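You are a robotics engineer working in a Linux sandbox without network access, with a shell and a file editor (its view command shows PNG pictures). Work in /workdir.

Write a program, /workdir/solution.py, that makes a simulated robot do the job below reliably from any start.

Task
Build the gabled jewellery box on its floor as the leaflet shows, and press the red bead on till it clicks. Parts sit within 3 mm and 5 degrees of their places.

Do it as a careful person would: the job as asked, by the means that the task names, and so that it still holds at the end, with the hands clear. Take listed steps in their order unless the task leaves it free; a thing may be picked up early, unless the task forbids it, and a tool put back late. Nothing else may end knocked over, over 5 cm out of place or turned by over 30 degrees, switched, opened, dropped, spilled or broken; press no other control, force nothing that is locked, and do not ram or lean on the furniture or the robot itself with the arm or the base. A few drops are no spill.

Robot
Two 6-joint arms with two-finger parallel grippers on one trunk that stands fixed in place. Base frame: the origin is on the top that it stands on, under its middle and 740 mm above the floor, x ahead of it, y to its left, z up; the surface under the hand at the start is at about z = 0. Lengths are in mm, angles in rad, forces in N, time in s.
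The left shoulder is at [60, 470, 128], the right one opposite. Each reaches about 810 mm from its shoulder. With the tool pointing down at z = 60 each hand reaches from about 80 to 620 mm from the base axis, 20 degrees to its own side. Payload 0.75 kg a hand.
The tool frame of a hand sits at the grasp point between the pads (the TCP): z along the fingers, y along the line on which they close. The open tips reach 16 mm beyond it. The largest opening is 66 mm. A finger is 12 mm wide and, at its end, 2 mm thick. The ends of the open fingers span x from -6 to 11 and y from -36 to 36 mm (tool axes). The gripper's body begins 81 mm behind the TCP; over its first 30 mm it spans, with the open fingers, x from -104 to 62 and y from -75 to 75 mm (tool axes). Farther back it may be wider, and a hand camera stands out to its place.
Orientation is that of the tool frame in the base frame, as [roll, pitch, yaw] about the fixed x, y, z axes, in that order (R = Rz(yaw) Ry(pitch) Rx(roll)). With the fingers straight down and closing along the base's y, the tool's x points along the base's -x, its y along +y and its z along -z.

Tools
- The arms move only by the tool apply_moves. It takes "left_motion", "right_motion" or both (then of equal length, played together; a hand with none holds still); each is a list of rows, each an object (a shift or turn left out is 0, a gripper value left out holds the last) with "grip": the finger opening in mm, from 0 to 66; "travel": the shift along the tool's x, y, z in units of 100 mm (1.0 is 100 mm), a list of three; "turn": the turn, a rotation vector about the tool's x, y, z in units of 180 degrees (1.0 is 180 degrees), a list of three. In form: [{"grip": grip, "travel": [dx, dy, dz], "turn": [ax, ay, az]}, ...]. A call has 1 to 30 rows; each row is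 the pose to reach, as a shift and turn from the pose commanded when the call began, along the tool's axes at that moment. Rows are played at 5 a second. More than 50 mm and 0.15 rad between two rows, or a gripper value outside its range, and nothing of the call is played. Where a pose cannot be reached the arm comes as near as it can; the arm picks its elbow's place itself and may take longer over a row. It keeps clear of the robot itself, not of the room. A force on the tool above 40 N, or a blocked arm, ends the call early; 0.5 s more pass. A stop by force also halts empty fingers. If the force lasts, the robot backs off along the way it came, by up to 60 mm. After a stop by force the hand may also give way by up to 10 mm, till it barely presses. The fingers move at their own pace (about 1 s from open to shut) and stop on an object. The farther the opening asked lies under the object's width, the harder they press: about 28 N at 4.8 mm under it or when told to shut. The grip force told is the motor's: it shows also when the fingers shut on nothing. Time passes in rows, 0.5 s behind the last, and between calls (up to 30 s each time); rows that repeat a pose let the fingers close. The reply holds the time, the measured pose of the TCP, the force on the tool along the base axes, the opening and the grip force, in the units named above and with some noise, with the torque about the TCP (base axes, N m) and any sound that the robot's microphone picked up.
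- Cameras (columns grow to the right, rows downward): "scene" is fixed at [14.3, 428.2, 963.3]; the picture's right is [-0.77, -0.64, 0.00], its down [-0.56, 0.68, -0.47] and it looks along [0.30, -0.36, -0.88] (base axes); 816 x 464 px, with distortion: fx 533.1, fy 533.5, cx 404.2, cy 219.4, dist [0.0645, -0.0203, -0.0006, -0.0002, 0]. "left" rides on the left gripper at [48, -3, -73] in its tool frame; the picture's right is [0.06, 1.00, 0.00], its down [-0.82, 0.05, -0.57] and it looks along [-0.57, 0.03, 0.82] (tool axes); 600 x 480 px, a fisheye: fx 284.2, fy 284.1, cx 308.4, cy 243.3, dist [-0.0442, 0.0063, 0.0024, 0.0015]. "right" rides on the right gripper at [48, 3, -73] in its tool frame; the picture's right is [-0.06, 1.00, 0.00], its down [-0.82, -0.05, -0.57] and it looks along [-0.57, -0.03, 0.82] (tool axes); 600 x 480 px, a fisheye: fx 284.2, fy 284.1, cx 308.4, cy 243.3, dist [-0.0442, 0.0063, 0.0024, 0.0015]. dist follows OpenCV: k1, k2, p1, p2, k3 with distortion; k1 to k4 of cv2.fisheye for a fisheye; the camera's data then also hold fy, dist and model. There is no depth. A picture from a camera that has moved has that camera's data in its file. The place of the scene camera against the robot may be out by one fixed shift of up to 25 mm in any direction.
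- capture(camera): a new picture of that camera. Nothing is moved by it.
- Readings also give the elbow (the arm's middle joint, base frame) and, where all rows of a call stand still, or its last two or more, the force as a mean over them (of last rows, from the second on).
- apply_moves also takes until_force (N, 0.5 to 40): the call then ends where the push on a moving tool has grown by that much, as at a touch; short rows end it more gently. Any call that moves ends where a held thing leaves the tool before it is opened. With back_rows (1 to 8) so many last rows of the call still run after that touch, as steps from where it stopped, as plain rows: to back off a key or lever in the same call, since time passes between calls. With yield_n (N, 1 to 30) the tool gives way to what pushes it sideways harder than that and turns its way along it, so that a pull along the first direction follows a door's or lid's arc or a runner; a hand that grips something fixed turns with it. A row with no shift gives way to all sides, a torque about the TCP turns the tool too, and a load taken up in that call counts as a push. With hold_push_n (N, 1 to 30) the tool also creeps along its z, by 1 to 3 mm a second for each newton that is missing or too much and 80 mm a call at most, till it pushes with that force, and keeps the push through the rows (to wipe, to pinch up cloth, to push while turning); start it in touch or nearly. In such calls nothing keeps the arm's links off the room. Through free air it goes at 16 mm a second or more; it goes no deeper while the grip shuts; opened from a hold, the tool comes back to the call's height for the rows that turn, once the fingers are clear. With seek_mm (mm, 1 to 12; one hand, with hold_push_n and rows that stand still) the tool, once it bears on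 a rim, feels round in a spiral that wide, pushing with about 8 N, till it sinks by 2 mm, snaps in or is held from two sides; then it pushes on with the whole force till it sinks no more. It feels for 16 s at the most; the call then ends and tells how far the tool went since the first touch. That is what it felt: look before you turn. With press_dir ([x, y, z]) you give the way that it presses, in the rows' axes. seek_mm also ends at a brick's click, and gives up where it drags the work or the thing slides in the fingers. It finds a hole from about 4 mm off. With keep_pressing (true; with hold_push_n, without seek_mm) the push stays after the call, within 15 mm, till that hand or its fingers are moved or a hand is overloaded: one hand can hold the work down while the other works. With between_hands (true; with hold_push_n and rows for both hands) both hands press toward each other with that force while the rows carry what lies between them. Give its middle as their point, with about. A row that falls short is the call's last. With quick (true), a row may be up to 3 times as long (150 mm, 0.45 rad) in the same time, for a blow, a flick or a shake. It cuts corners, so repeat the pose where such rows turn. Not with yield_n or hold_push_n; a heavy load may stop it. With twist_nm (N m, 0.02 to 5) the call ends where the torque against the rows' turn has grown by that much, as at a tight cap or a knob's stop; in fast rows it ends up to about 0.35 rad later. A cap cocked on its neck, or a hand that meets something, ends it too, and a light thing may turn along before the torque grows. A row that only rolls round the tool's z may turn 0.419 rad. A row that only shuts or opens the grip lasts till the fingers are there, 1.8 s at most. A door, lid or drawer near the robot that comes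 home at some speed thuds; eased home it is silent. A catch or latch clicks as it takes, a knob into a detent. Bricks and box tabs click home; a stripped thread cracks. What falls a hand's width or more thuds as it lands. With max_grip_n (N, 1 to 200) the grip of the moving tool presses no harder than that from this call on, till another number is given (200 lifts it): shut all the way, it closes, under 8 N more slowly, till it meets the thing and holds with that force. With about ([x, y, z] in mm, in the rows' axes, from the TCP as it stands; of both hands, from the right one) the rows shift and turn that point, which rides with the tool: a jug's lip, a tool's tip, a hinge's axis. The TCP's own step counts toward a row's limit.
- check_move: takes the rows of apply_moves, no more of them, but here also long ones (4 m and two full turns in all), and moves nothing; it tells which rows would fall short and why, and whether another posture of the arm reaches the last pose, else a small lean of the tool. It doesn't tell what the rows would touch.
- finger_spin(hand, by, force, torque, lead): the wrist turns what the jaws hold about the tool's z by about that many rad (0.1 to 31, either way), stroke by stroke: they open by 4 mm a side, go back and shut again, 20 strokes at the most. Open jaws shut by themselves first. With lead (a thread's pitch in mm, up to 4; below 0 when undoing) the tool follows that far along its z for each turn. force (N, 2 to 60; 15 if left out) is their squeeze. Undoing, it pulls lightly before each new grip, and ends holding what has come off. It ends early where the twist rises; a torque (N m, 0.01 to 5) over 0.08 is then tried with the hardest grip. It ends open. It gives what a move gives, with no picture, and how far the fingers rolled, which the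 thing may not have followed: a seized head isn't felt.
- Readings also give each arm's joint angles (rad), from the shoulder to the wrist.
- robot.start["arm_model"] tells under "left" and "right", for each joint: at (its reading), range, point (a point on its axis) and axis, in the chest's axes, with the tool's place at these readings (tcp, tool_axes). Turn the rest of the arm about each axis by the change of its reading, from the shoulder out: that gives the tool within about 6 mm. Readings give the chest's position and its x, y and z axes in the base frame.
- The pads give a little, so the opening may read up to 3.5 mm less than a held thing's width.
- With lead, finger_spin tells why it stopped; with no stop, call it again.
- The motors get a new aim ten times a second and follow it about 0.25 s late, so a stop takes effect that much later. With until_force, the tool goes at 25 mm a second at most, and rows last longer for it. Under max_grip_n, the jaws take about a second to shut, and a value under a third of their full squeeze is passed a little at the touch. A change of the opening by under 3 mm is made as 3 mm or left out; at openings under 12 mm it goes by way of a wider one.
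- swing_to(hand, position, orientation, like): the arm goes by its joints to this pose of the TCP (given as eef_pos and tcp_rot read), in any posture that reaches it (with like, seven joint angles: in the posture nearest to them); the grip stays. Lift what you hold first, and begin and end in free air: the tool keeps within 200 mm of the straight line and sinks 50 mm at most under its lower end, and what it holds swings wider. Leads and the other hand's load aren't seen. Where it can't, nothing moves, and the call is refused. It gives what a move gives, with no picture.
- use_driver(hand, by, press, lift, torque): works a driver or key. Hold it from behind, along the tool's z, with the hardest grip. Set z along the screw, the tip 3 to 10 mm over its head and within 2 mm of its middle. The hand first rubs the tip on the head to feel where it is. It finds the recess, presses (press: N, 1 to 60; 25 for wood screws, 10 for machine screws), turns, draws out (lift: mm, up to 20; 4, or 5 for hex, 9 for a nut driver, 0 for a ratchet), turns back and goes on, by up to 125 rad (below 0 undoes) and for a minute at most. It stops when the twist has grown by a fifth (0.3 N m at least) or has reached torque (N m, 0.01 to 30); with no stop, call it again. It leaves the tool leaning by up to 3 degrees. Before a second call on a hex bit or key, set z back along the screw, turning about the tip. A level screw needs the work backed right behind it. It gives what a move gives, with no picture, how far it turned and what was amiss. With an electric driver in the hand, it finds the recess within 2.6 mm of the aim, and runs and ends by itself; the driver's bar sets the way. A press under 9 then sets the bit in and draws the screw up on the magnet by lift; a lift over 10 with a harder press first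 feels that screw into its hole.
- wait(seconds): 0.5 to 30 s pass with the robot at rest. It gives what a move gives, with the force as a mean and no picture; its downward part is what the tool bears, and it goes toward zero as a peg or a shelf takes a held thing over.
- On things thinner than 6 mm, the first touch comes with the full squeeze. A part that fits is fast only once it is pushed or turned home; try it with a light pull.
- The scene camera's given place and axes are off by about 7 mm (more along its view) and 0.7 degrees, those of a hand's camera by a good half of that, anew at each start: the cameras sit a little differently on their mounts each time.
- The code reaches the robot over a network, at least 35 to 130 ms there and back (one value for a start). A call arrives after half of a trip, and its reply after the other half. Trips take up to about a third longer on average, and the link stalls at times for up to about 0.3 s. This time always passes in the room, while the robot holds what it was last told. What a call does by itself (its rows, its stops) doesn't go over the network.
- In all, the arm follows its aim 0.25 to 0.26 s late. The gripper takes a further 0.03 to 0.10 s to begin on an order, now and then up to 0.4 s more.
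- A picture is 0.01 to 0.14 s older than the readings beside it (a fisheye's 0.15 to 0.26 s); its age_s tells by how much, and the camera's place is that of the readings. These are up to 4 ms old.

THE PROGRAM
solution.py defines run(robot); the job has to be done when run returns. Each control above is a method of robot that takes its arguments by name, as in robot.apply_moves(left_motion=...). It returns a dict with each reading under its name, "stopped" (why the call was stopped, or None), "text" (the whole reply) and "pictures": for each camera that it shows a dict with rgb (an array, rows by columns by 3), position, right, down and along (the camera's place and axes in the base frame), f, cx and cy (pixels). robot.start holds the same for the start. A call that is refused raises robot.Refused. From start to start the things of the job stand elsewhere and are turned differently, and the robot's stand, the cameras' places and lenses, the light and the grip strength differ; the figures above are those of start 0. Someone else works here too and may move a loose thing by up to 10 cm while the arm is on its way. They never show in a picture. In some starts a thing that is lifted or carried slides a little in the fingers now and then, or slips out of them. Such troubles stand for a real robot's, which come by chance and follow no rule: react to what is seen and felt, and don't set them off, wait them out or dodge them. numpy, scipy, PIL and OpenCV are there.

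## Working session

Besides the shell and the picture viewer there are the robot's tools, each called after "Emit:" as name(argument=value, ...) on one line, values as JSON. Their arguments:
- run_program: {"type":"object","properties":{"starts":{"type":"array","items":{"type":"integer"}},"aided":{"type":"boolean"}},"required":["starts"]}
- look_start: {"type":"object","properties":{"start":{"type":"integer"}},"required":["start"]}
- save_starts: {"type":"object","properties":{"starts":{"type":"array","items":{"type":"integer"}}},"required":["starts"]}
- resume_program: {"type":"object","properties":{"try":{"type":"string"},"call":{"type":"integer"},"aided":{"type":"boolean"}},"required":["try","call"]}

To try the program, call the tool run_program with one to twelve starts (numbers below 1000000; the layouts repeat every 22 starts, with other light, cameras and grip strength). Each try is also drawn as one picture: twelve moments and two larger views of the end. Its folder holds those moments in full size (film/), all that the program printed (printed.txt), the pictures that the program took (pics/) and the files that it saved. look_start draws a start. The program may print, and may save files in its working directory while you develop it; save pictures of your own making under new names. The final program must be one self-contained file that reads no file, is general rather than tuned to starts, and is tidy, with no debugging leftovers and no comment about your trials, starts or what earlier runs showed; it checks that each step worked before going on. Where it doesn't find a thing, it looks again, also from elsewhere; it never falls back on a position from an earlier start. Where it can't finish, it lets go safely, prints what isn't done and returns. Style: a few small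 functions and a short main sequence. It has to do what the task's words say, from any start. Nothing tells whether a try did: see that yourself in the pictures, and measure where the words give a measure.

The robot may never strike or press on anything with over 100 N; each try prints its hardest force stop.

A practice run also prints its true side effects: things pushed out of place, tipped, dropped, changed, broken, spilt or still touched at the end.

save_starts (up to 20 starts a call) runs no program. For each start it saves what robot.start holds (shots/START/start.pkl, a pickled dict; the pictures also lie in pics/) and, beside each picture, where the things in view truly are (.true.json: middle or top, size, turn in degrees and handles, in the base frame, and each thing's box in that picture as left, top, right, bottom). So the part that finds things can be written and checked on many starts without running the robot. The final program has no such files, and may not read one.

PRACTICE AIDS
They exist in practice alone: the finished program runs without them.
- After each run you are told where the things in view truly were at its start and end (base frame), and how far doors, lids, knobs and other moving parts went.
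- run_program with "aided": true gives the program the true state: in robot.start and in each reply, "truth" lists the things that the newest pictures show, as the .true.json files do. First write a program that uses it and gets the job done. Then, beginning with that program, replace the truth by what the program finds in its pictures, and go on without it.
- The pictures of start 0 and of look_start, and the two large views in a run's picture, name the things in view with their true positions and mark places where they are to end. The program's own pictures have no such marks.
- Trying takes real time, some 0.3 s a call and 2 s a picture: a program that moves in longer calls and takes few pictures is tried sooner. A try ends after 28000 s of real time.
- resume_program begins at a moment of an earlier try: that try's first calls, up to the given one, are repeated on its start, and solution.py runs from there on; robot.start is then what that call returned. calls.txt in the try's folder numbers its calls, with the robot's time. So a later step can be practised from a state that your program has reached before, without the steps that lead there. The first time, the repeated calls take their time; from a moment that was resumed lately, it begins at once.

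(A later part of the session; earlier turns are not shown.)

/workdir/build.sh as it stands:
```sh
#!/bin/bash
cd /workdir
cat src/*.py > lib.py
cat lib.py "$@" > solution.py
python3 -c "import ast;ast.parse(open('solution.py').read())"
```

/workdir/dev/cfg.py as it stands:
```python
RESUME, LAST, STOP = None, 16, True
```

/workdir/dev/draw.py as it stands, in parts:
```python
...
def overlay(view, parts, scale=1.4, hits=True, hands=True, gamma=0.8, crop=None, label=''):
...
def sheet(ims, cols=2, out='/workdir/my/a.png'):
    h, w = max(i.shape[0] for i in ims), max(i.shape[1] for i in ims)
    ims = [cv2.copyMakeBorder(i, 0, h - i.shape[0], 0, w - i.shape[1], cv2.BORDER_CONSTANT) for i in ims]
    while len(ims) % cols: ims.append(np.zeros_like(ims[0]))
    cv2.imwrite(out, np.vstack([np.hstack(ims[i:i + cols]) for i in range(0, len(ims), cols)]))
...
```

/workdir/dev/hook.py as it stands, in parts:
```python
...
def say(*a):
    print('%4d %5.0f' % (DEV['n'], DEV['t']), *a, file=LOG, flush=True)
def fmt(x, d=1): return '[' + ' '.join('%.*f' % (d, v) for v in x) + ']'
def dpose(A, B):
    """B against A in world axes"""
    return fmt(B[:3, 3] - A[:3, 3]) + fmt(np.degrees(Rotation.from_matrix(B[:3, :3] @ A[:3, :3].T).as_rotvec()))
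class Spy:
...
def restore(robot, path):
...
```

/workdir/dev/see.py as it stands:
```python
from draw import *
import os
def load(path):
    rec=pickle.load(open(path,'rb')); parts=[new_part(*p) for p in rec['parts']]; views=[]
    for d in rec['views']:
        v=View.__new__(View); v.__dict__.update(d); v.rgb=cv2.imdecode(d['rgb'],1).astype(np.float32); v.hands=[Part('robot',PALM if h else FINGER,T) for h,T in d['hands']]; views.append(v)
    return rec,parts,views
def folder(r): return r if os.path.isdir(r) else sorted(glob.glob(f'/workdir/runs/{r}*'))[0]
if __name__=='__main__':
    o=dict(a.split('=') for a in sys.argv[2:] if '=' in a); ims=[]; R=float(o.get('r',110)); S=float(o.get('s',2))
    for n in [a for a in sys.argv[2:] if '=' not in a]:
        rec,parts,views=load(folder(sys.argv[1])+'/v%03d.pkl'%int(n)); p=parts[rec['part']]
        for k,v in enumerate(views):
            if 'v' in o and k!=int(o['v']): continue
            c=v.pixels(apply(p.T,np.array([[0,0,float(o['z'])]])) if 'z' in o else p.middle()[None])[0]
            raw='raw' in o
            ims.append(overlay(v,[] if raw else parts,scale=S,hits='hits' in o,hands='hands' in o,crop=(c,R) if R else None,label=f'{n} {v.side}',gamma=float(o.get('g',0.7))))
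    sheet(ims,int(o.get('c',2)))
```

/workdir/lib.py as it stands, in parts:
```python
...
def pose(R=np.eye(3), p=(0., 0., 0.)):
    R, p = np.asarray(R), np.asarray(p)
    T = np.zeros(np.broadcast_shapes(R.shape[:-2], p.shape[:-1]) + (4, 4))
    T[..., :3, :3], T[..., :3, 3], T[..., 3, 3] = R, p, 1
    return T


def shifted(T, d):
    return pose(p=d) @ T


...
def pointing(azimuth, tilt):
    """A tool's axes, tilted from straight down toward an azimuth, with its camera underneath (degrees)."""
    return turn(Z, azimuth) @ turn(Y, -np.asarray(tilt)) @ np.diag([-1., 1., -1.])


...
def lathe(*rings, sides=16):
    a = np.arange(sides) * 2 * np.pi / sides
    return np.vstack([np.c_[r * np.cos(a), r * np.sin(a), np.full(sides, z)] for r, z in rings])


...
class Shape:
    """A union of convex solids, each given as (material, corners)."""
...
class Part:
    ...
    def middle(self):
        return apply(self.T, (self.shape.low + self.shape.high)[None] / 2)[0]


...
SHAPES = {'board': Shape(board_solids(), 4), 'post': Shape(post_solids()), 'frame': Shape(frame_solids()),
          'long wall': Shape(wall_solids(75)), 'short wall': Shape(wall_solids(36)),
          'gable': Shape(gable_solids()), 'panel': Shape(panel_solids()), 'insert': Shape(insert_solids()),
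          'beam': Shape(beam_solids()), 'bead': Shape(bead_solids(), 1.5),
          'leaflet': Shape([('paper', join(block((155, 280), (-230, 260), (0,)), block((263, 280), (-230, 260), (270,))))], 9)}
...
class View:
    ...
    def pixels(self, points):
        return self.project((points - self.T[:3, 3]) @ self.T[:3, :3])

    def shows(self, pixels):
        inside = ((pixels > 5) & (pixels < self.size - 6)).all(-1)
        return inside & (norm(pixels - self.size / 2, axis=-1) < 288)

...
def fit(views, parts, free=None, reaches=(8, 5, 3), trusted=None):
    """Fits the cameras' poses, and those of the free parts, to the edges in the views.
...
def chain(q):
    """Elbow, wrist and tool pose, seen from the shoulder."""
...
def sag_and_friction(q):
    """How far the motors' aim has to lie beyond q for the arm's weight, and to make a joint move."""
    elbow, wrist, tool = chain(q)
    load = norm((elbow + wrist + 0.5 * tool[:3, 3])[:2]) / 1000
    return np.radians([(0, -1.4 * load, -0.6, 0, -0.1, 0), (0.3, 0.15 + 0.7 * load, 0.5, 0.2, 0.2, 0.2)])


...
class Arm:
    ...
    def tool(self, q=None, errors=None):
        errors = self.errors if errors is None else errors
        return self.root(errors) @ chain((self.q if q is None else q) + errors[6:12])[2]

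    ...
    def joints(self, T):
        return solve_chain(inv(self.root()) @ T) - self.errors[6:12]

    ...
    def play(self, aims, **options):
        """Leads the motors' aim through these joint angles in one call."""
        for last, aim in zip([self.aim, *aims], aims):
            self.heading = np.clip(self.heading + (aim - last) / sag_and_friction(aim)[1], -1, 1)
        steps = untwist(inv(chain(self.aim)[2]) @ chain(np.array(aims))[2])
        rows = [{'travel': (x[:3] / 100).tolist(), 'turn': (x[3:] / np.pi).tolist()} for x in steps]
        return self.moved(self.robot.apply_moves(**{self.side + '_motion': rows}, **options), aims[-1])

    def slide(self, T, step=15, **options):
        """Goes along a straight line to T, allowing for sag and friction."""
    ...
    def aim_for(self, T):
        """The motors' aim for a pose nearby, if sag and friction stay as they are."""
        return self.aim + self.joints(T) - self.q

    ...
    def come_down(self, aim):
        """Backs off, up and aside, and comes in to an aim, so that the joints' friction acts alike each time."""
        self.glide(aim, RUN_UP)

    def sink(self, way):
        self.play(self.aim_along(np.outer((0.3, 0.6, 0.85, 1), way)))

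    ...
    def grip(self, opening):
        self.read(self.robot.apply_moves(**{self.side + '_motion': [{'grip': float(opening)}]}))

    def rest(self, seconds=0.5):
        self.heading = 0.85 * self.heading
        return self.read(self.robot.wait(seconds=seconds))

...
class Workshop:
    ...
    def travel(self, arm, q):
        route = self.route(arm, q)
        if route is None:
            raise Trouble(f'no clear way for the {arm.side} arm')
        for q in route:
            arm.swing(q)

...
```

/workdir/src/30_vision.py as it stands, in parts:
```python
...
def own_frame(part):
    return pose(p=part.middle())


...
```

View /workdir/my/b.png

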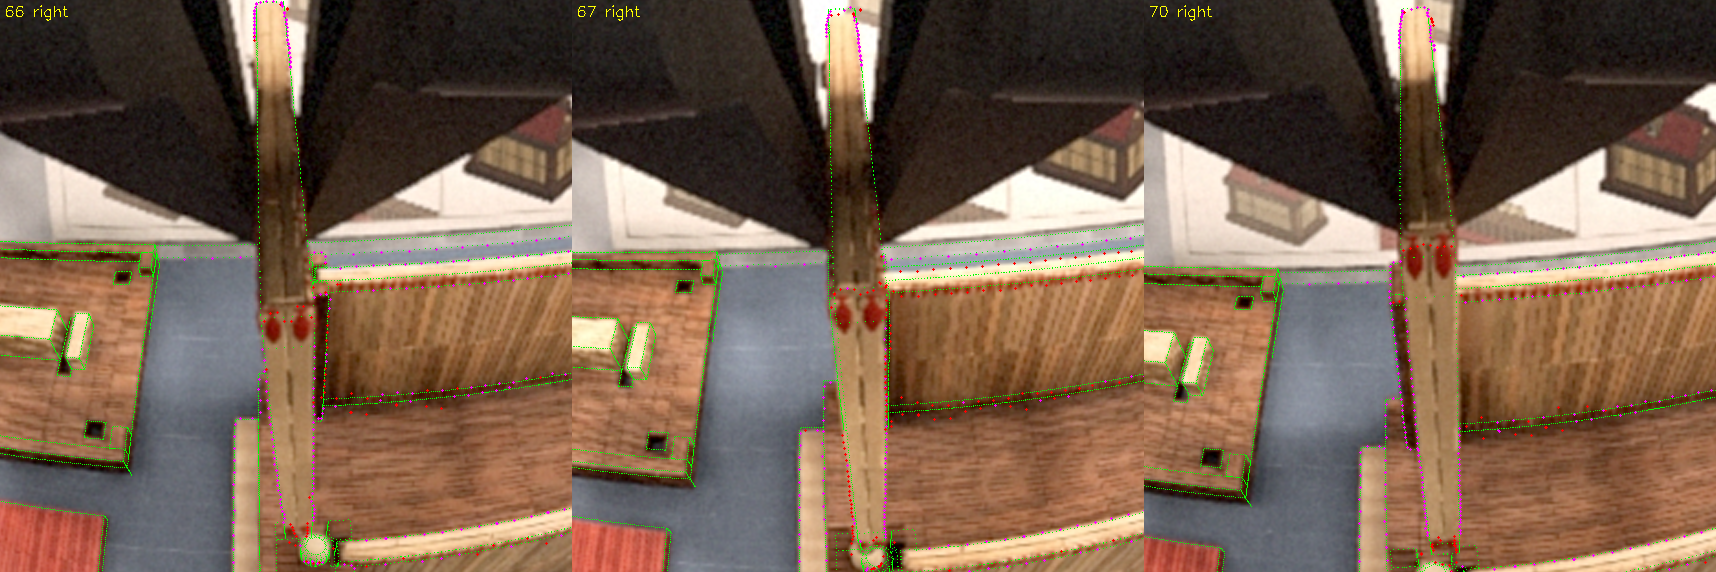

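View /workdir/my/a.png

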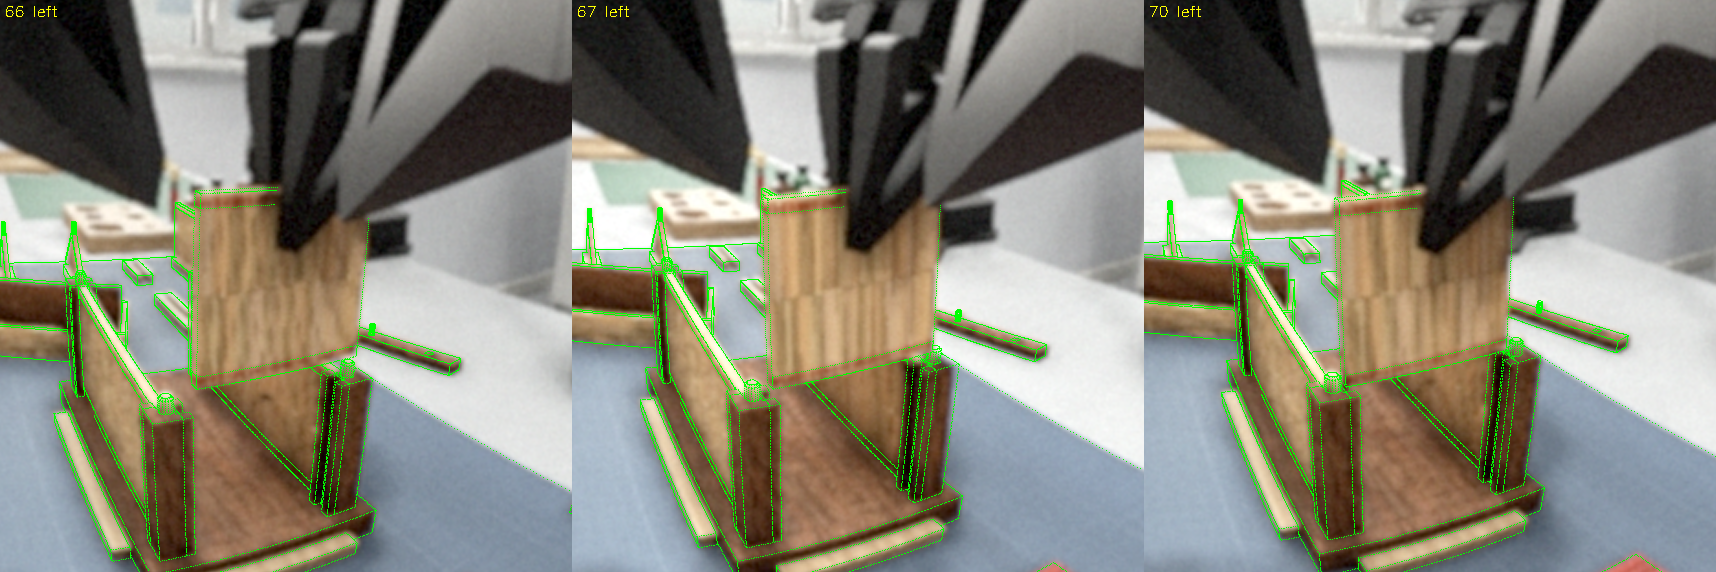

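```bash
cd /workdir && export OMP_NUM_THREADS=1; python3 - <<'E'
import json,glob
def walk(d):
    if isinstance(d,dict):
        if any(isinstance(v,str) and ('bead' in v or 'beam' in v) for v in d.values()): yield d
        else:
            for v in d.values(): yield from walk(v)
    elif isinstance(d,list):
        for v in d: yield from walk(v)
for s in range(20):
    seen={}
    for f in glob.glob(f'shots/{s}/pics/*.true.json'):
        for t in walk(json.load(open(f))):
            seen[[v for v in t.values() if isinstance(v,str)][0]]={k:v for k,v in t.items() if not isinstance(v,str) and 'box' not in k}
    print(s,*[(k[-4:],*v.values()) for k,v in seen.items()])
E
cat dev/draw.py dev/t4.py dev/t_plan.py
```

```text
0 ('beam', [119.0, -194.0, 11.0], [176.0, 17.0, 21.0], 105.0, 0, [0.0, 21.0]) ('bead', [204.0, 312.0, 20.0], [16.0, 16.0, 16.0], -90.0, 0, [12.0, 28.0])
1 ('beam', [150.0, -131.0, 20.0], [176.0, 17.0, 21.0], -31.0, 7, [0.0, 40.0]) ('bead', [105.0, 198.0, 8.0], [16.0, 16.0, 16.0], -140.0, 0, [0.0, 16.0])
2 ('beam', [167.0, -72.0, 21.0], [176.0, 17.0, 21.0], -54.0, 11, [0.0, 43.0]) ('bead', [253.0, 23.0, 20.0], [16.0, 16.0, 16.0], 99.0, 0, [12.0, 28.0])
3 ('beam', [173.0, -29.0, 22.0], [176.0, 17.0, 21.0], 167.0, 8, [0.0, 45.0]) ('bead', [133.0, 68.0, 8.0], [16.0, 16.0, 16.0], 86.0, 0, [0.0, 16.0])
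4 ('beam', [213.0, -130.0, 21.0], [176.0, 17.0, 21.0], 173.0, 7, [0.0, 42.0]) ('bead', [310.0, 56.0, 20.0], [16.0, 16.0, 16.0], -70.0, 0, [12.0, 28.0])
5 ('beam', [186.0, -6.0, 23.0], [176.0, 17.0, 21.0], -29.0, 0, [12.0, 33.0]) ('bead', [219.0, 339.0, 20.0], [16.0, 16.0, 16.0], -80.0, 0, [12.0, 28.0])
6 ('beam', [153.0, -183.0, 17.0], [176.0, 17.0, 21.0], 76.0, 14, [0.0, 35.0]) ('bead', [249.0, 107.0, 20.0], [16.0, 16.0, 16.0], 20.0, 0, [12.0, 28.0])
7 ('beam', [138.0, -7.0, 18.0], [176.0, 17.0, 21.0], 124.0, 8, [0.0, 36.0]) ('bead', [102.0, 268.0, 8.0], [16.0, 16.0, 16.0], -147.0, 0, [0.0, 16.0])
8 ('beam', [220.0, -156.0, 22.0], [176.0, 17.0, 21.0], 1.0, 8, [0.0, 44.0]) ('bead', [225.0, 280.0, 20.0], [16.0, 16.0, 16.0], 169.0, 0, [12.0, 28.0])
9 ('beam', [178.0, -58.0, 23.0], [176.0, 17.0, 21.0], -18.0, 0, [12.0, 33.0]) ('bead', [175.0, 85.0, 20.0], [16.0, 16.0, 16.0], -40.0, 0, [12.0, 28.0])
10 ('beam', [150.0, -54.0, 20.0], [176.0, 17.0, 21.0], -144.0, 7, [0.0, 39.0]) ('bead', [199.0, 347.0, 20.0], [16.0, 16.0, 16.0], -81.0, 0, [12.0, 28.0])
11 ('beam', [109.0, -298.0, 17.0], [176.0, 17.0, 21.0], 140.0, 5, [0.0, 34.0]) ('bead', [186.0, -3.0, 20.0], [16.0, 16.0, 16.0], 129.0, 0, [12.0, 28.0])
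12 ('beam', [203.0, -40.0, 11.0], [176.0, 17.0, 21.0], -90.0, 0, [0.0, 21.0]) ('bead', [181.0, 232.0, 8.0], [16.0, 16.0, 16.0], -76.0, 87, [-3.0, 19.0])
13 ('beam', [140.0, -35.0, 11.0], [176.0, 17.0, 21.0], 76.0, 0, [0.0, 21.0]) ('bead', [112.0, 123.0, 8.0], [16.0, 16.0, 16.0], -144.0, 0, [0.0, 16.0])
14 ('beam', [101.0, -307.0, 11.0], [176.0, 17.0, 21.0], 130.0, 0, [0.0, 21.0]) ('bead', [120.0, 41.0, 8.0], [16.0, 16.0, 16.0], -101.0, 0, [0.0, 16.0])
15 ('beam', [161.0, 63.0, 19.0], [176.0, 17.0, 21.0], 108.0, 15, [0.0, 39.0]) ('bead', [245.0, 182.0, 20.0], [16.0, 16.0, 16.0], -18.0, 0, [12.0, 28.0])
16 ('beam', [128.0, -224.0, 17.0], [176.0, 17.0, 21.0], -61.0, 7, [0.0, 34.0]) ('bead', [245.0, 183.0, 20.0], [16.0, 16.0, 16.0], -171.0, 0, [12.0, 28.0])
17 ('beam', [123.0, -195.0, 17.0], [176.0, 17.0, 21.0], -56.0, 6, [0.0, 34.0]) ('bead', [122.0, 269.0, 8.0], [16.0, 16.0, 16.0], -135.0, 0, [0.0, 16.0])
18 ('beam', [161.0, -99.0, 20.0], [176.0, 17.0, 21.0], -120.0, 11, [0.0, 40.0]) ('bead', [245.0, 128.0, 20.0], [16.0, 16.0, 16.0], 177.0, 0, [12.0, 28.0])
19 ('beam', [119.0, -224.0, 11.0], [176.0, 17.0, 21.0], 64.0, 0, [0.0, 21.0]) ('bead', [140.0, 220.0, 8.0], [16.0, 16.0, 16.0], 122.0, 0, [0.0, 16.0])
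import pickle, json, glob, sys, time
sys.path.insert(0, '/workdir')
from lib import *
np.set_printoptions(precision=2, suppress=True, linewidth=200)
def overlay(view, parts, scale=1.4, hits=True, hands=True, gamma=0.8, crop=None, label=''):
    im = cv2.resize((255 * (np.clip(view.rgb[:, :, ::-1], 0, 255) / 255.) ** gamma).astype(np.uint8), None, fx=scale, fy=scale, interpolation=cv2.INTER_CUBIC)
    for p in parts + (view.hands if hands else []):
        sh = p.shape; A, B = sh.corners[sh.edges[:, 0]], sh.corners[sh.edges[:, 1]]
        n = np.clip(norm(B - A, axis=1) / 0.8, 2, 300).astype(int); e = np.repeat(np.arange(len(n)), n); fr = (np.arange(len(e)) - np.repeat(np.cumsum(n) - n, n) + 0.5) / n[e]
        W = apply(p.T, A[e] + fr[:, None] * (B - A)[e]); uv = view.pixels(W); ok = view.shows(uv); W = W[ok]; uv = uv[ok]
        if not len(W): continue
        d = norm(W - view.T[:3, 3], axis=1)
        vis = trace(parts + view.hands, view.T[:3, 3], unit(W - view.T[:3, 3]))[0] > d - 0.3
        u = ((uv[vis] + 0.5) * scale - 0.5).round().astype(int); im[u[:, 1], u[:, 0]] = (255, 255, 0) if p.kind == 'robot' else (0, 255, 0)
    if hits and hasattr(view, 'edges') and 'found' in view.edges:
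        for h, g in zip(view.edges['found'], view.edges['good']):
            cv2.circle(im, tuple(((h + 0.5) * scale - 0.5).round().astype(int).tolist()), 1, (255, 0, 255) if g else (0, 0, 255), -1)
    if crop is not None:
        c, r = (np.array(crop[0]) * scale).astype(int), int(crop[1] * scale)
        im = cv2.copyMakeBorder(im, r, r, r, r, cv2.BORDER_CONSTANT); c = np.clip(c, 0, np.array(im.shape[1::-1]) - 2 * r); im = im[c[1]:c[1] + 2 * r, c[0]:c[0] + 2 * r]
    im = im[::-1, ::-1].copy()
    cv2.putText(im, label, (4, 16), 0, 0.5, (0, 255, 255), 1)
    return im
def sheet(ims, cols=2, out='/workdir/my/a.png'):
    h, w = max(i.shape[0] for i in ims), max(i.shape[1] for i in ims)
    ims = [cv2.copyMakeBorder(i, 0, h - i.shape[0], 0, w - i.shape[1], cv2.BORDER_CONSTANT) for i in ims]
    while len(ims) % cols: ims.append(np.zeros_like(ims[0]))
    cv2.imwrite(out, np.vstack([np.hstack(ims[i:i + cols]) for i in range(0, len(ims), cols)]))
def truth(s):
    return json.load(open(f'/workdir/shots/{s}/pics/000_scene.true.json'))['things']
from see import *
for s in map(int,sys.argv[1:]):
    rec,parts,views=load(f'/workdir/my/survey{s}.pkl')
    tr=truth(s); off=np.array([[t['centre'][0]-95,-70,0] for t in tr if 'post' in t['name']]).max(0)
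    line=f'{s}'; t0=time.time(); ev=Evidence(views,standing_parts())
    for kind in ('frame','insert','panel','panel','beam','bead'):
        p,q=search(kind,ev); sc=ev.score(p.shape,p.T[None],3000)[0]; ev.add(p)
        t=min((t for t in tr if t['name'].endswith(kind)),key=lambda t:norm(t['centre']-off-p.middle()))
        yaw=np.degrees(np.arctan2(p.T[1,0],p.T[0,0]))-90
        line+=f" | {kind} q{q:.2f} e{norm(t['centre']-off-p.middle()):.1f} y{(yaw-t['yaw']+180)%360-180:.0f} t{np.degrees(np.arccos(p.T[2,2])):.0f}/{t['tilt']:.0f}"
    print(line,'%.0fs'%(time.time()-t0),flush=True)
from draw import *
class Fake:
    def __init__(s, st): s.start = st
def world(s):
    tr=truth(s); ox=max(x['centre'][0]-95 for x in tr if 'post' in x['name'])
    parts=standing_parts()
    for t in tr:
        k=t['name'].split()[-1]
        if k in ('insert','panel','beam','bead','frame'):
            sh=SHAPES[k]; R=turn(Z,t['yaw']+90); c=np.array(t['centre'])-[ox,-70,0]
            if t['tilt']>60: R=R@turn(X,90)
            p=new_part(k,pose(R,c)@pose(p=-(sh.low+sh.high)/2))
            if 0<t['tilt']<60:
                best=None
                for a in range(0,360,5):
                    T=pose(turn(turn(Z,a)@X,t['tilt'])@R,c)@pose(p=-(sh.low+sh.high)/2); P=apply(T,sh.points); pen=(ground(P)-P[:,2]).max()
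                    if best is None or pen<best[0]: best=(pen,T)
                p.T=best[1]
            parts.append(p)
    st=pickle.load(open(f'/workdir/shots/{s}/start.pkl','rb'))
    arms=[Arm(Fake(st),x) for x in('left','right')]
    for a in arms:
        a.errors[0]=350-ox; a.q=a.joints(pose(pointing(0,0),(250-ox,480*a.sign+70,270)))
    return parts,arms,ox
def describe(T):
    z=T[:3,2]; return 'az%4.0f t%3.0f cam%s'%(np.degrees(np.arctan2(z[1],z[0])),np.degrees(np.arccos(min(1,-z[2]))),'^' if T[2,0]>0.05 else 'v')
if __name__=='__main__':
  for s in map(int,sys.argv[1:]):
    parts,arms,ox=world(s); steps=instructions(); done=[]
    for step in steps:
        t0=time.time(); opts=[]
        for p in parts:
            if p.kind==step.kind and p not in done:
                rooms=[Room(a,[x for x in parts if x is not p]) for a in arms]
                opts.append((direct_plan(rooms,p,step.goals,step.depth+25),p))
        txt=' | '.join('-' if pl is None else '%.2f'%pl.cost for pl,p in opts)
        ok=[o for o in opts if o[0]]
        if ok:
            pl,p=min(ok,key=lambda o:o[0].cost); txt+='   '+pl.arm.side+' pick '+describe(p.T@pl.grasp)+' put '+describe(pl.goal@pl.grasp)
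        else:
            for _,p in opts:
                rooms=[Room(a,[x for x in parts if x is not p]) for a in arms]; pl=plan_by_way_of_table(rooms,p,step.goals,step.depth+25)
                txt+=' VIA '+('NONE' if not pl else '%.2f %s %s %.0f %s'%(pl.cost,pl.arm.side,pl.goal[:3,3],np.degrees(np.arctan2(pl.goal[1,0],pl.goal[0,0])),describe(pl.goal@pl.grasp)))
        p.T=step.T; done.append(p); 
        if step.kind in ('insert','panel','beam','bead') or not ok: print(s,step.kind,txt,'%.1fs'%(time.time()-t0))
```

```bash
cd /workdir/dev && export OMP_NUM_THREADS=1; cat > t7.py <<'E'
from see import *
import lib
ims=[]
rec,parts,views=load('/workdir/my/survey12.pkl')
c=np.array([[181-389,232+70,8.]])
for v in sorted(views,key=lambda v:norm(v.T[:3,3]-c[0]) if v.shows(v.pixels(c))[0] else 1e9)[:4]:
    ims.append(overlay(v,[],scale=10,hits=False,hands=False,crop=(v.pixels(c)[0],20),label='%.0f'%norm(v.T[:3,3]-c[0])))
for h,r in ((9,3.5),(10,3.5),(11,3.5),(12,3.5)):
    SHAPES['bead']=Shape([('red', lathe((8, 0), (8, h), (r, 16),sides=24)), ('dark', lathe((3, -0.02), (3, 1)))],1.5)
    out=[]
    for n in (154,155):
        rec,parts,views=load(folder('026_start13')+'/v%03d.pkl'%n); p=parts[rec['part']]
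        q=fit(views,parts,{p:(rec['frame'],rec['spread'])},(12,8,5,3),[parts[i] for i in rec['fixed']])
        print(h,n,q,p.T[:3,3],p.T[:3,2])
        if h in (10,11):
            v=views[0]; ims.append(overlay(v,[p],scale=6,hits=True,hands=False,crop=(v.pixels(p.middle()[None])[0],33),label=str(h)))
sheet(ims,4)
E
python3 t7.py
```

```text
9 154 [np.float64(0.5405405405405406)] [-227.78  192.87   -0.7 ] [0.33 0.26 0.91]
9 155 [np.float64(0.16279069767441862)] [  0.68   0.28 215.03] [-0.    0.02  1.  ]
10 154 [np.float64(0.5789473684210527)] [-227.84  192.91   -1.06] [0.33 0.26 0.91]
10 155 [np.float64(0.18604651162790697)] [  0.66   0.28 215.07] [-0.    0.02  1.  ]
11 154 [np.float64(0.5135135135135135)] [-229.07  191.64   -0.8 ] [0.33 0.27 0.91]
11 155 [np.float64(0.2033898305084746)] [  0.61   0.25 215.16] [-0.    0.04  1.  ]
12 154 [np.float64(0.47368421052631576)] [-229.26  191.66   -0.83] [0.33 0.27 0.9 ]
12 155 [np.float64(0.19672131147540983)] [  0.72  -1.05 216.42] [-0.   -0.02  1.  ]
```

View /workdir/my/a.png

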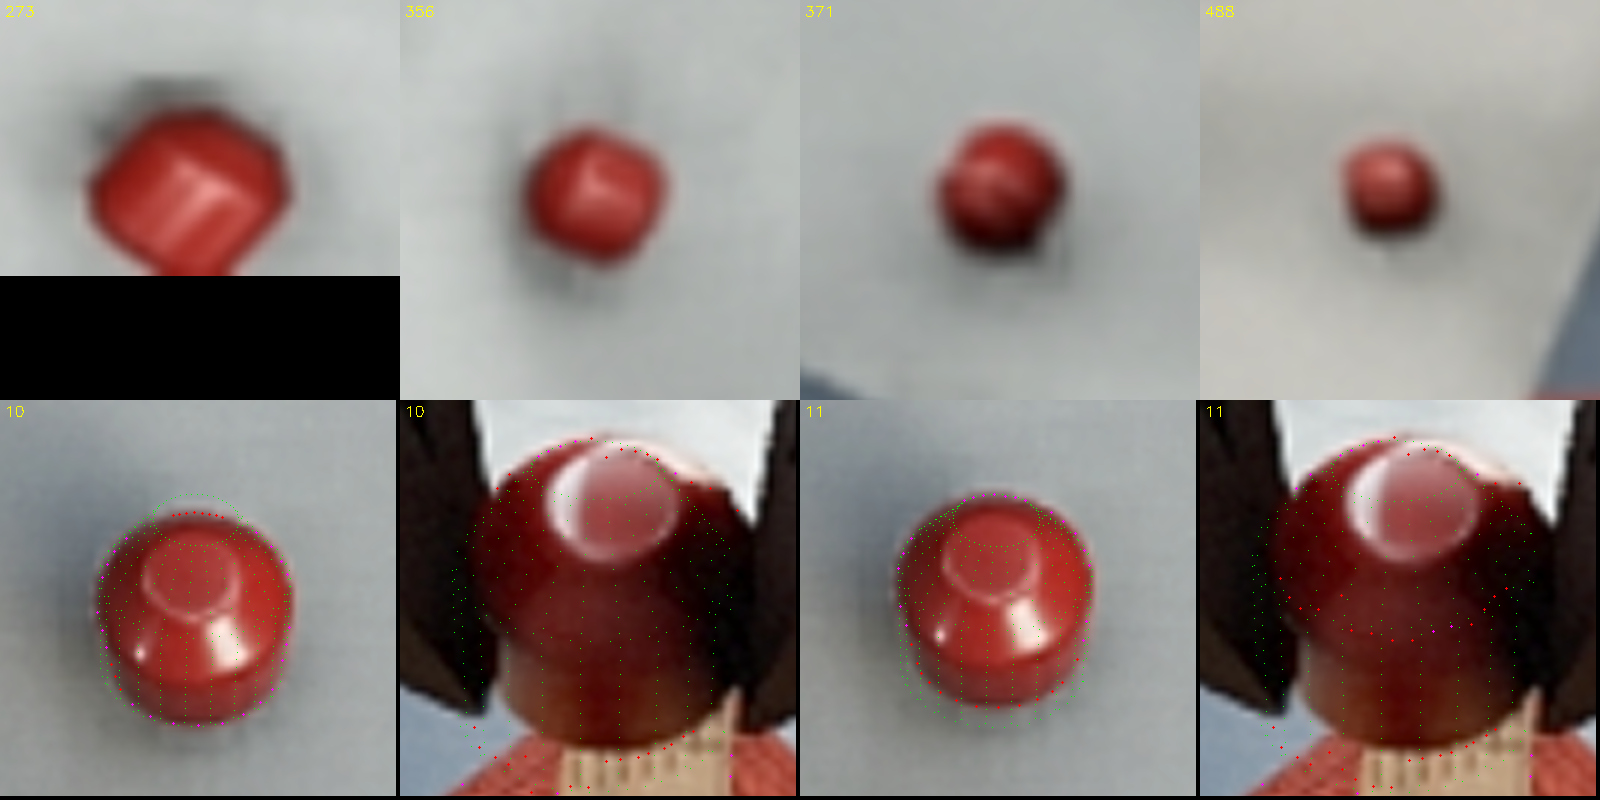

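```bash
cd /workdir/dev && export OMP_NUM_THREADS=1; cat > t7.py <<'E'
from see import *
ims=[]
for r0,h,r in ((7.5,10,3.5),(7.5,11,3.5),(7.5,9,3.5),(8,10,3.5)):
    SHAPES['bead']=Shape([('red', lathe((r0, 0), (8, h), (r, 16),sides=24)), ('dark', lathe((3, -0.02), (3, 1)))],1.5)
    rec,parts,views=load(folder('026_start13')+'/v154.pkl'); p=parts[rec['part']]; T0=p.T
    p.T=pose(p=p.middle()*[1,1,0])
    q=fit(views,parts,{p:(own_frame(p),(3,3,.2,.001,.001,.001))},(12,8,5,3),[parts[i] for i in rec['fixed']])
    print(r0,h,q,p.T[:3,3]); v=views[0]; ims.append(overlay(v,[p],scale=10,hits=True,hands=False,crop=(v.pixels(p.middle()[None])[0],20),label=str((r0,h))))
    D=inv(T0)@p.T
    rec,parts,views=load(folder('026_start13')+'/v155.pkl'); p=parts[rec['part']]; p.T=p.T@D; print('  ',p.T[:3,3],p.T[:3,2])
    q=fit(views,parts,{p:(rec['frame'],rec['spread'])},(12,8,5,3),[parts[i] for i in rec['fixed']])
    print('  ',q,p.T[:3,3],p.T[:3,2]);v=views[0]; ims.append(overlay(v,[p],scale=6,hits=True,hands=False,crop=(v.pixels(p.middle()[None])[0],33),label=str(h)))
sheet(ims,4)
E
python3 t7.py; cat > t8.py <<'E'
from draw import *
def jac(q):
    T=chain(q)[2]; D=chain(q+1e-5*np.eye(6))[2]
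    return np.c_[(D[:,:3,3]-T[:3,3])/1e-5/1000, Rotation.from_matrix(D[:,:3,:3]@T[:3,:3].T).as_rotvec()/1e-5]
for run in ('026_start13','026_start4','026_start0'):
    M=pickle.load(open(f'/workdir/runs/{run}/moves.pkl','rb'))
    for side in ('left','right'):
        m=[x for x in M if x[0]==side]
        tau=np.array([jac(x[2])@np.r_[x[3],x[4]] for x in m]); d=np.array([x[1]-x[2] for x in m]); sag=np.array([sag_and_friction(x[2])[0] for x in m])
        out=[]
        for j in range(6):
            A=np.c_[tau[:,j],np.ones(len(m)),sag[:,1]]; ok=np.abs(d[:,j])<0.1
            c=np.linalg.lstsq(A[ok],d[ok,j],rcond=None)[0]; out.append('K%.0f r%.2f/%.2f'%(1/c[0],np.degrees((A@c-d[:,j])[ok].std()),np.degrees(d[ok,j].std())))
        print(run,side,len(m),out)
E
python3 t8.py
```

```text
7.5 10 [np.float64(0.6944444444444444)] [-226.72  193.39    0.01]
   [  0.49  -3.95 215.04] [0.01 0.43 0.9 ]
   [np.float64(0.40816326530612246)] [  0.57  -4.86 216.19] [0.01 0.49 0.87]
7.5 11 [np.float64(0.6756756756756757)] [-226.97  193.22   -0.01]
   [  0.53  -3.69 214.89] [0.01 0.43 0.9 ]
   [np.float64(0.32608695652173914)] [  0.31  -4.35 215.85] [0.01 0.46 0.89]
7.5 9 [np.float64(0.8148148148148148)] [-226.67  193.42    0.01]
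   [  0.48  -4.   215.07] [0.01 0.43 0.9 ]
   [np.float64(0.36)] [  0.53  -5.01 216.29] [0.01 0.47 0.88]
8 10 [np.float64(0.8275862068965517)] [-226.57  193.58   -0.01]
   [  0.54  -4.17 215.13] [0.01 0.43 0.9 ]
   [np.float64(0.32653061224489793)] [  0.6   -4.73 216.24] [0.01 0.49 0.87]
026_start13 left 121 ['K-551 r0.21/0.24', 'K-192 r0.41/0.56', 'K-161 r0.27/0.59', 'K388 r0.43/0.44', 'K914 r0.24/0.25', 'K-12 r0.32/0.42']
026_start13 right 185 ['K-270 r0.23/0.25', 'K-201 r0.46/0.57', 'K-233 r0.29/0.44', 'K270 r0.28/0.29', 'K-4703 r0.22/0.22', 'K-14 r0.25/0.37']
026_start4 left 126 ['K-627 r0.20/0.25', 'K-155 r0.38/0.57', 'K-163 r0.23/0.52', 'K-8499 r0.41/0.41', 'K-3171 r0.22/0.23', 'K-14 r0.28/0.35']
026_start4 right 153 ['K-669 r0.20/0.21', 'K-248 r0.50/0.60', 'K-185 r0.25/0.52', 'K220 r0.27/0.28', 'K611 r0.19/0.22', 'K-12 r0.23/0.37']
026_start0 left 70 ['K-635 r0.24/0.26', 'K-149 r0.38/0.60', 'K-163 r0.22/0.48', 'K88 r0.46/0.50', 'K9020 r0.22/0.24', 'K-11 r0.36/0.48']
026_start0 right 59 ['K-396 r0.27/0.28', 'K-310 r0.33/0.37', 'K-152 r0.18/0.52', 'K101 r0.26/0.34', 'K489 r0.20/0.24', 'K-10 r0.28/0.44']
```

View /workdir/my/a.png

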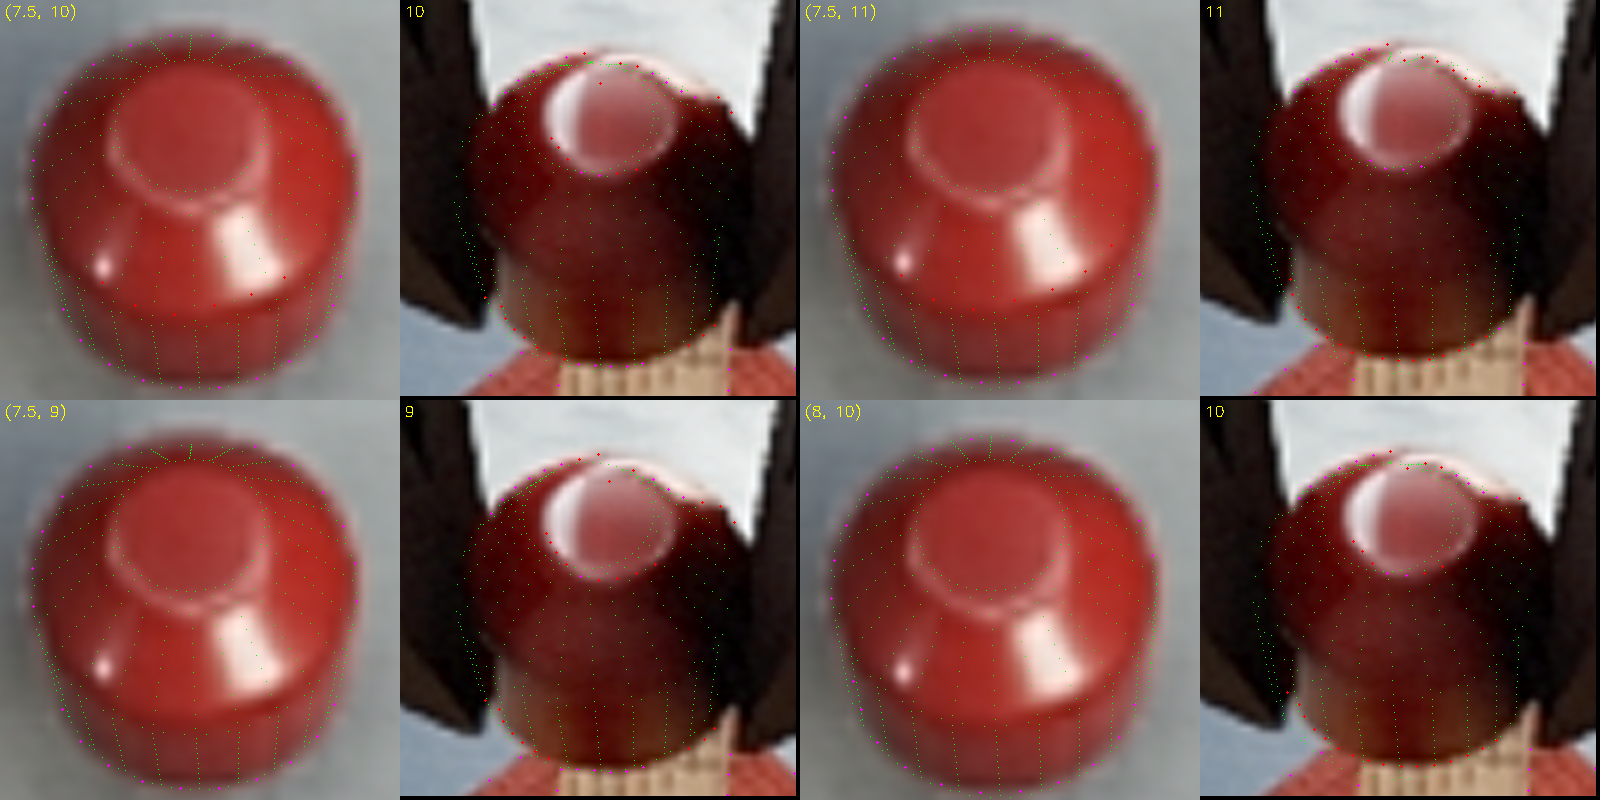

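```bash
cd /workdir && export OMP_NUM_THREADS=1; grep STEP runs/026_start13/log.txt | tr '\n' ';'; cat > dev/x_press.py <<'E'

def jac(q):
    T=chain(q)[2]; D=chain(q+1e-5*np.eye(6))[2]
    return np.c_[(D[:,:3,3]-T[:3,3])/1e-5/1000, Rotation.from_matrix(D[:,:3,:3]@T[:3,:3].T).as_rotvec()/1e-5]
def run(robot):
    robot = Spy(robot); shop, steps, first = restore(robot, RESUME); arm = shop.arms[0]
    K = np.array([43, 265, 227, 10.4, 37.1, 10.4])
    arm.grip(0)
    for az, tilt in ((-90, 30), (-30, 40)):
        T = pose(pointing(az, tilt), (0, 0, 28)) @ pose(p=-16 * Z)
        shop.travel(arm, arm.joints(shifted(T, 40 * Z))); arm.come_down(arm.aim_for(shifted(T, 4 * Z))); arm.sink(-4 * Z)
        base, q0, T0 = arm.aim, arm.q, arm.tool(); J = jac(q0)
        for F in ((0, 0, -5), (0, 0, -10), (0, 0, -15), (0, 0, -20), (0, 0, -25), (3, 0, -25), (-3, 0, -25), (0, 3, -25), (0, -3, -25), (0, 0, -30), (0, 0, -15), (0, 0, 0)):
            F = np.array(F, float); aim = base + J @ np.r_[F, np.cross(T0[:3, 2] * 0.016, F)] / K
            arm.play(np.linspace(arm.aim, aim, 4)[1:]); r = arm.rest()
            tau = jac(arm.q) @ np.r_[arm.force, r['left_ft_torque']]
            say(fmt(F, 0), 'F', fmt(arm.force), 'moved', dpose(T0, arm.tool()), 'd', fmt(np.degrees(arm.aim - arm.q), 2), 'tau', fmt(tau, 2))
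        arm.slide(shifted(T, 40 * Z))
E
echo "RESUME, LAST, STOP = '/workdir/runs/026_start13/state00.pkl', 16, True" > dev/cfg.py; ./build.sh dev/cfg.py dev/hook.py dev/x_press.py
```

```text
  46    68 STEP 0 post;  83   135 STEP 1 post; 131   193 STEP 2 post; 181   253 STEP 3 post; 218   291 STEP 4 long wall; 275   344 STEP 5 long wall; 332   399 STEP 6 short wall; 408   471 STEP 7 short wall; 467   528 STEP 8 insert; 532   598 STEP 9 frame; 578   652 STEP 10 gable; 623   703 STEP 11 gable; 671   755 STEP 12 panel; 771   904 STEP 13 panel; 808   950 STEP 14 beam; 849  1000 STEP 15 bead;
```

Emit:
resume_program(try="026_start13", call=46)

```text
start 13: the program crashed; ended at 132 s after 52 calls; force stops 1, the hardest at 46 N; side effects: none; picture: runs/027_start13/film.png
truly, at the start (base frame, mm): grooved post middle [434.0, 312.0, 60.0], turned -90.0 degrees; grooved post middle [376.0, 312.0, 60.0], turned -90.0 degrees; grooved post middle [318.0, 312.0, 60.0], turned -90.0 degrees; grooved post middle [260.0, 312.0, 60.0], turned -90.0 degrees; long wall middle [264.0, -275.0, 50.0], turned -90.0 degrees; short wall middle [264.0, -422.0, 50.0], turned -90.0 degrees; long wall middle [206.0, -275.0, 50.0], turned -90.0 degrees; short wall middle [206.0, -422.0, 50.0], turned -90.0 degrees; ring insert middle [416.0, -275.0, 38.0], turned -90.0 degrees; eaves frame middle [412.0, 170.0, 24.0], turned -90.0 degrees; pointed gable middle [334.0, -422.0, 45.0], turned -90.0 degrees; pointed gable middle [409.0, -422.0, 45.0], turned -90.0 degrees; roof panel middle [303.0, 170.0, 25.0], turned -90.0 degrees; roof panel middle [215.0, 170.0, 25.0], turned -90.0 degrees; ridge beam middle [140.0, -35.0, 11.0], turned 76.0 degrees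; ridge bead middle [112.0, 123.0, 8.0], turned -144.0 degrees
truly, at the end (base frame, mm): grooved post middle [434.0, 312.0, 60.0], turned -90.0 degrees; grooved post middle [376.0, 312.0, 60.0], turned -90.0 degrees; grooved post middle [318.0, 312.0, 60.0], turned -90.0 degrees; grooved post middle [260.0, 312.0, 60.0], turned -90.0 degrees; long wall middle [264.0, -275.0, 50.0], turned -90.0 degrees; short wall middle [264.0, -422.0, 50.0], turned -90.0 degrees; long wall middle [206.0, -275.0, 50.0], turned -90.0 degrees; short wall middle [206.0, -422.0, 50.0], turned -90.0 degrees; ring insert middle [416.0, -275.0, 38.0], turned -90.0 degrees; eaves frame middle [412.0, 170.0, 24.0], turned -90.0 degrees; pointed gable middle [334.0, -422.0, 45.0], turned -90.0 degrees; pointed gable middle [409.0, -422.0, 45.0], turned -90.0 degrees; roof panel middle [303.0, 170.0, 25.0], turned -90.0 degrees; roof panel middle [215.0, 170.0, 25.0], turned -90.0 degrees; ridge beam middle [140.0, -35.0, 11.0], turned 76.0 degrees; ridge bead middle [112.0, 123.0, 8.0], turned -144.0 degrees
Traceback (most recent call last):
  File "solution.py", line 1512, in run
    arm.play(np.linspace(arm.aim, aim, 4)[1:]); r = arm.rest()
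    ~~~~~~~~^^^^^^^^^^^^^^^^^^^^^^^^^^^^^^^^^^
  File "solution.py", line 845, in play
    return self.moved(self.robot.apply_moves(**{self.side + '_motion': rows}, **options), aims[-1])
           ~~~~~~~~~~^^^^^^^^^^^^^^^^^^^^^^^^^^^^^^^^^^^^^^^^^^^^^^^^^^^^^^^^^^^^^^^^^^^^^^^^^^^^^^
  File "solution.py", line 1430, in g
    r = f(*a, **k)
  File "solution.py", line 781, in moved
    raise Trouble(reply['stopped'] or f'the {self.side} arm fell short')
<run_path>.Trouble: stopped in row 3 (left hand): the force on the tool passed its limit at 46 N (the readings are from after the stop); the commanded pose is now the measured one
```

```bash
cd /workdir && cut -c1-260 runs/027_start13/log.txt; python3 - <<'E'
from lib import *
import pickle
s=pickle.load(open('runs/026_start13/state00.pkl','rb'))
for a in s['arms']: print(a['errors'].round(3))
E
```

```text
  47    70     grip l 0 gap 0.0 moved [0.5 -0.4 0.1][-0.2 -0.1 -0.0]
  50    75     sink [-0.0 -0.0 -4.0] F [1 -2 3]
  52    78 [0 0 -5] F [3.5 -6.1 10.6] moved [-0.6 0.7 -2.4][0.5 -0.7 -0.5] d [0.04 0.06 0.34 0.52 0.45 0.15] tau [0.17 -6.86 -5.75 -0.85 -1.91 -0.08]
  54    80 [0 0 -10] F [0.6 -3.5 11.4] moved [-1.1 1.0 -2.9][1.2 -1.9 -1.7] d [0.34 0.72 0.96 0.88 0.87 -0.21] tau [-0.63 -7.39 -5.35 -0.86 -1.58 0.03]
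  56    82 [0 0 -15] F [1.1 -4.8 15.5] moved [-1.7 1.8 -3.0][2.0 -2.9 -2.3] d [0.68 1.47 1.51 0.99 1.22 0.10] tau [-0.70 -10.05 -7.32 -1.10 -2.23 0.02]
  58    84 [0 0 -20] F [0.7 -7.8 20.5] moved [-2.1 2.1 -3.1][2.5 -4.0 -3.1] d [0.97 2.25 1.89 1.45 1.93 0.03] tau [-1.71 -13.30 -9.87 -1.61 -3.04 -0.02]
  60    87 [0 0 -25] F [-0.2 -8.1 24.6] moved [-2.7 2.0 -3.2][3.1 -5.1 -4.0] d [1.30 2.91 2.50 1.83 2.43 -0.10] tau [-2.34 -15.82 -11.39 -1.87 -3.34 0.03]
  62    89 [3 0 -25] F [-2.2 -13.9 27.7] moved [-2.8 2.1 -3.4][3.6 -5.9 -4.5] d [3.72 2.90 2.42 2.57 1.72 -0.03] tau [-5.15 -17.59 -13.19 -2.73 -3.68 -0.03]
  64    91 [-3 0 -25] F [9.9 -12.5 27.2] moved [-3.3 2.9 -3.1][3.2 -4.6 -3.9] d [-1.00 2.99 2.59 0.56 2.78 -0.18] tau [1.77 -17.93 -14.69 -1.05 -5.30 0.15]
  66    93 [0 3 -25] F [-0.5 -12.3 27.0] moved [-3.6 3.2 -3.4][3.8 -5.7 -4.7] d [2.64 3.08 2.60 2.55 2.70 -0.18] tau [-3.66 -17.49 -13.19 -2.35 -4.04 0.00]
  68    96 [0 -3 -25] F [2.4 -4.1 27.1] moved [-3.3 3.3 -3.2][3.4 -4.7 -3.7] d [0.12 2.96 2.25 0.26 1.44 0.30] tau [0.12 -16.87 -11.47 -1.08 -3.10 0.14]
  70    98 [0 0 -30] F [1.6 -12.8 31.2] moved [-3.9 3.2 -3.4][4.0 -5.9 -4.7] d [1.63 3.68 3.00 2.12 2.59 0.13] tau [-2.64 -19.99 -15.00 -2.25 -4.59 -0.04]
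  72   100 [0 0 -15] F [0.3 -2.0 21.2] moved [-2.7 3.5 -2.8][2.6 -3.1 -2.8] d [0.75 1.64 1.42 0.44 0.73 0.09] tau [-0.49 -12.77 -8.17 -1.01 -1.71 0.10]
  74   102 [0 0 0] F [-1.1 2.2 2.4] moved [-1.4 0.6 -2.5][0.3 0.1 -0.2] d [-0.09 -0.68 -0.07 -0.36 -0.45 0.17] tau [-0.08 -1.16 -0.12 0.05 0.37 0.09]
  75   104     slide l miss [-3.0 4.2 -20.4][2.0 1.2 -0.3] F [0 1 -5] gap 0.0
  79   110     sink [-0.0 -0.0 -4.0] F [-4 8 8]
  81   112 [0 0 -5] F [-2.3 7.8 15.0] moved [0.3 -0.2 -0.1][-0.6 1.2 1.0] d [-0.49 0.92 0.14 -0.97 -0.12 -0.10] tau [0.90 -8.12 -3.06 0.92 0.71 0.08]
  83   115 [0 0 -10] F [0.8 4.3 18.1] moved [0.5 -0.1 -0.1][-1.4 2.4 2.0] d [-0.81 1.65 0.79 -1.57 0.41 -0.16] tau [1.47 -10.49 -5.63 1.59 -0.25 0.16]
  85   117 [0 0 -15] F [3.0 2.2 21.9] moved [0.7 -0.0 -0.2][-2.1 3.6 3.1] d [-1.03 2.25 1.59 -2.39 0.65 0.09] tau [1.99 -13.00 -7.85 2.13 -0.91 0.23]
  87   119 [0 0 -20] F [4.6 -0.3 29.5] moved [1.1 0.2 -0.5][-2.9 5.0 4.0] d [-1.41 2.95 2.27 -2.70 1.20 -0.24] tau [2.29 -17.75 -11.49 2.68 -1.84 0.14]
  89   121 [0 0 -25] F [7.5 -5.5 32.7] moved [1.4 0.4 -0.5][-3.8 6.4 5.0] d [-1.76 3.68 2.86 -3.27 1.76 -0.10] tau [2.42 -20.12 -14.38 3.15 -3.05 0.18]
  91   124 [3 0 -25] F [0.6 -3.5 32.8] moved [1.4 0.5 -0.7][-3.6 6.1 4.9] d [0.44 3.64 2.73 -1.80 1.96 0.02] tau [-0.73 -19.98 -13.32 2.08 -3.02 -0.04]
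  93   126 [-3 0 -25] F [13.9 -6.5 33.2] moved [1.5 0.6 -0.3][-4.3 7.3 5.7] d [-4.12 3.75 3.06 -3.97 1.56 -0.08] tau [5.61 -20.70 -15.52 3.86 -3.22 0.16]
  95   128 [0 3 -25] F [9.0 -16.0 30.9] moved [1.5 0.8 -0.5][-4.3 7.1 5.9] d [-0.78 3.75 3.20 -2.57 2.60 0.35] tau [0.35 -20.10 -16.92 2.72 -5.18 -0.07]
  97   130 [0 -3 -25] F [5.0 4.1 32.9] moved [1.3 0.8 -0.4][-4.0 6.8 5.4] d [-2.98 3.66 2.73 -2.60 0.68 -0.12] tau [3.72 -19.47 -11.64 2.81 -1.40 0.08]
  98   132    >> apply_moves stopped in row 3 (left hand): the force on the tool passed its limit at 46 N (the readings are from after the stop); the commanded pose is now the measured one left joints allow a turn about the tool's z of: [4.189, -1.745] | stops
[ 1.2037e+01 -1.8860e+00  4.4800e-01  0.0000e+00 -8.0000e-03 -7.0000e-03
 -0.0000e+00  3.0000e-03  1.1000e-02  2.7000e-02 -8.0000e-03  0.0000e+00
 -2.4240e+00 -2.1300e-01 -4.7920e+00 -7.0000e-03 -4.0000e-03 -2.0000e-03]
[ 1.6881e+01  2.9000e+00  1.4440e+00 -7.0000e-03  2.0000e-03  2.0000e-02
  1.0000e-03 -5.0000e-03  6.0000e-03 -6.7000e-02  2.3000e-02  4.2000e-02
  3.0330e+00 -2.1970e+00 -5.9740e+00 -8.0000e-03 -1.0000e-03 -0.0000e+00]
```

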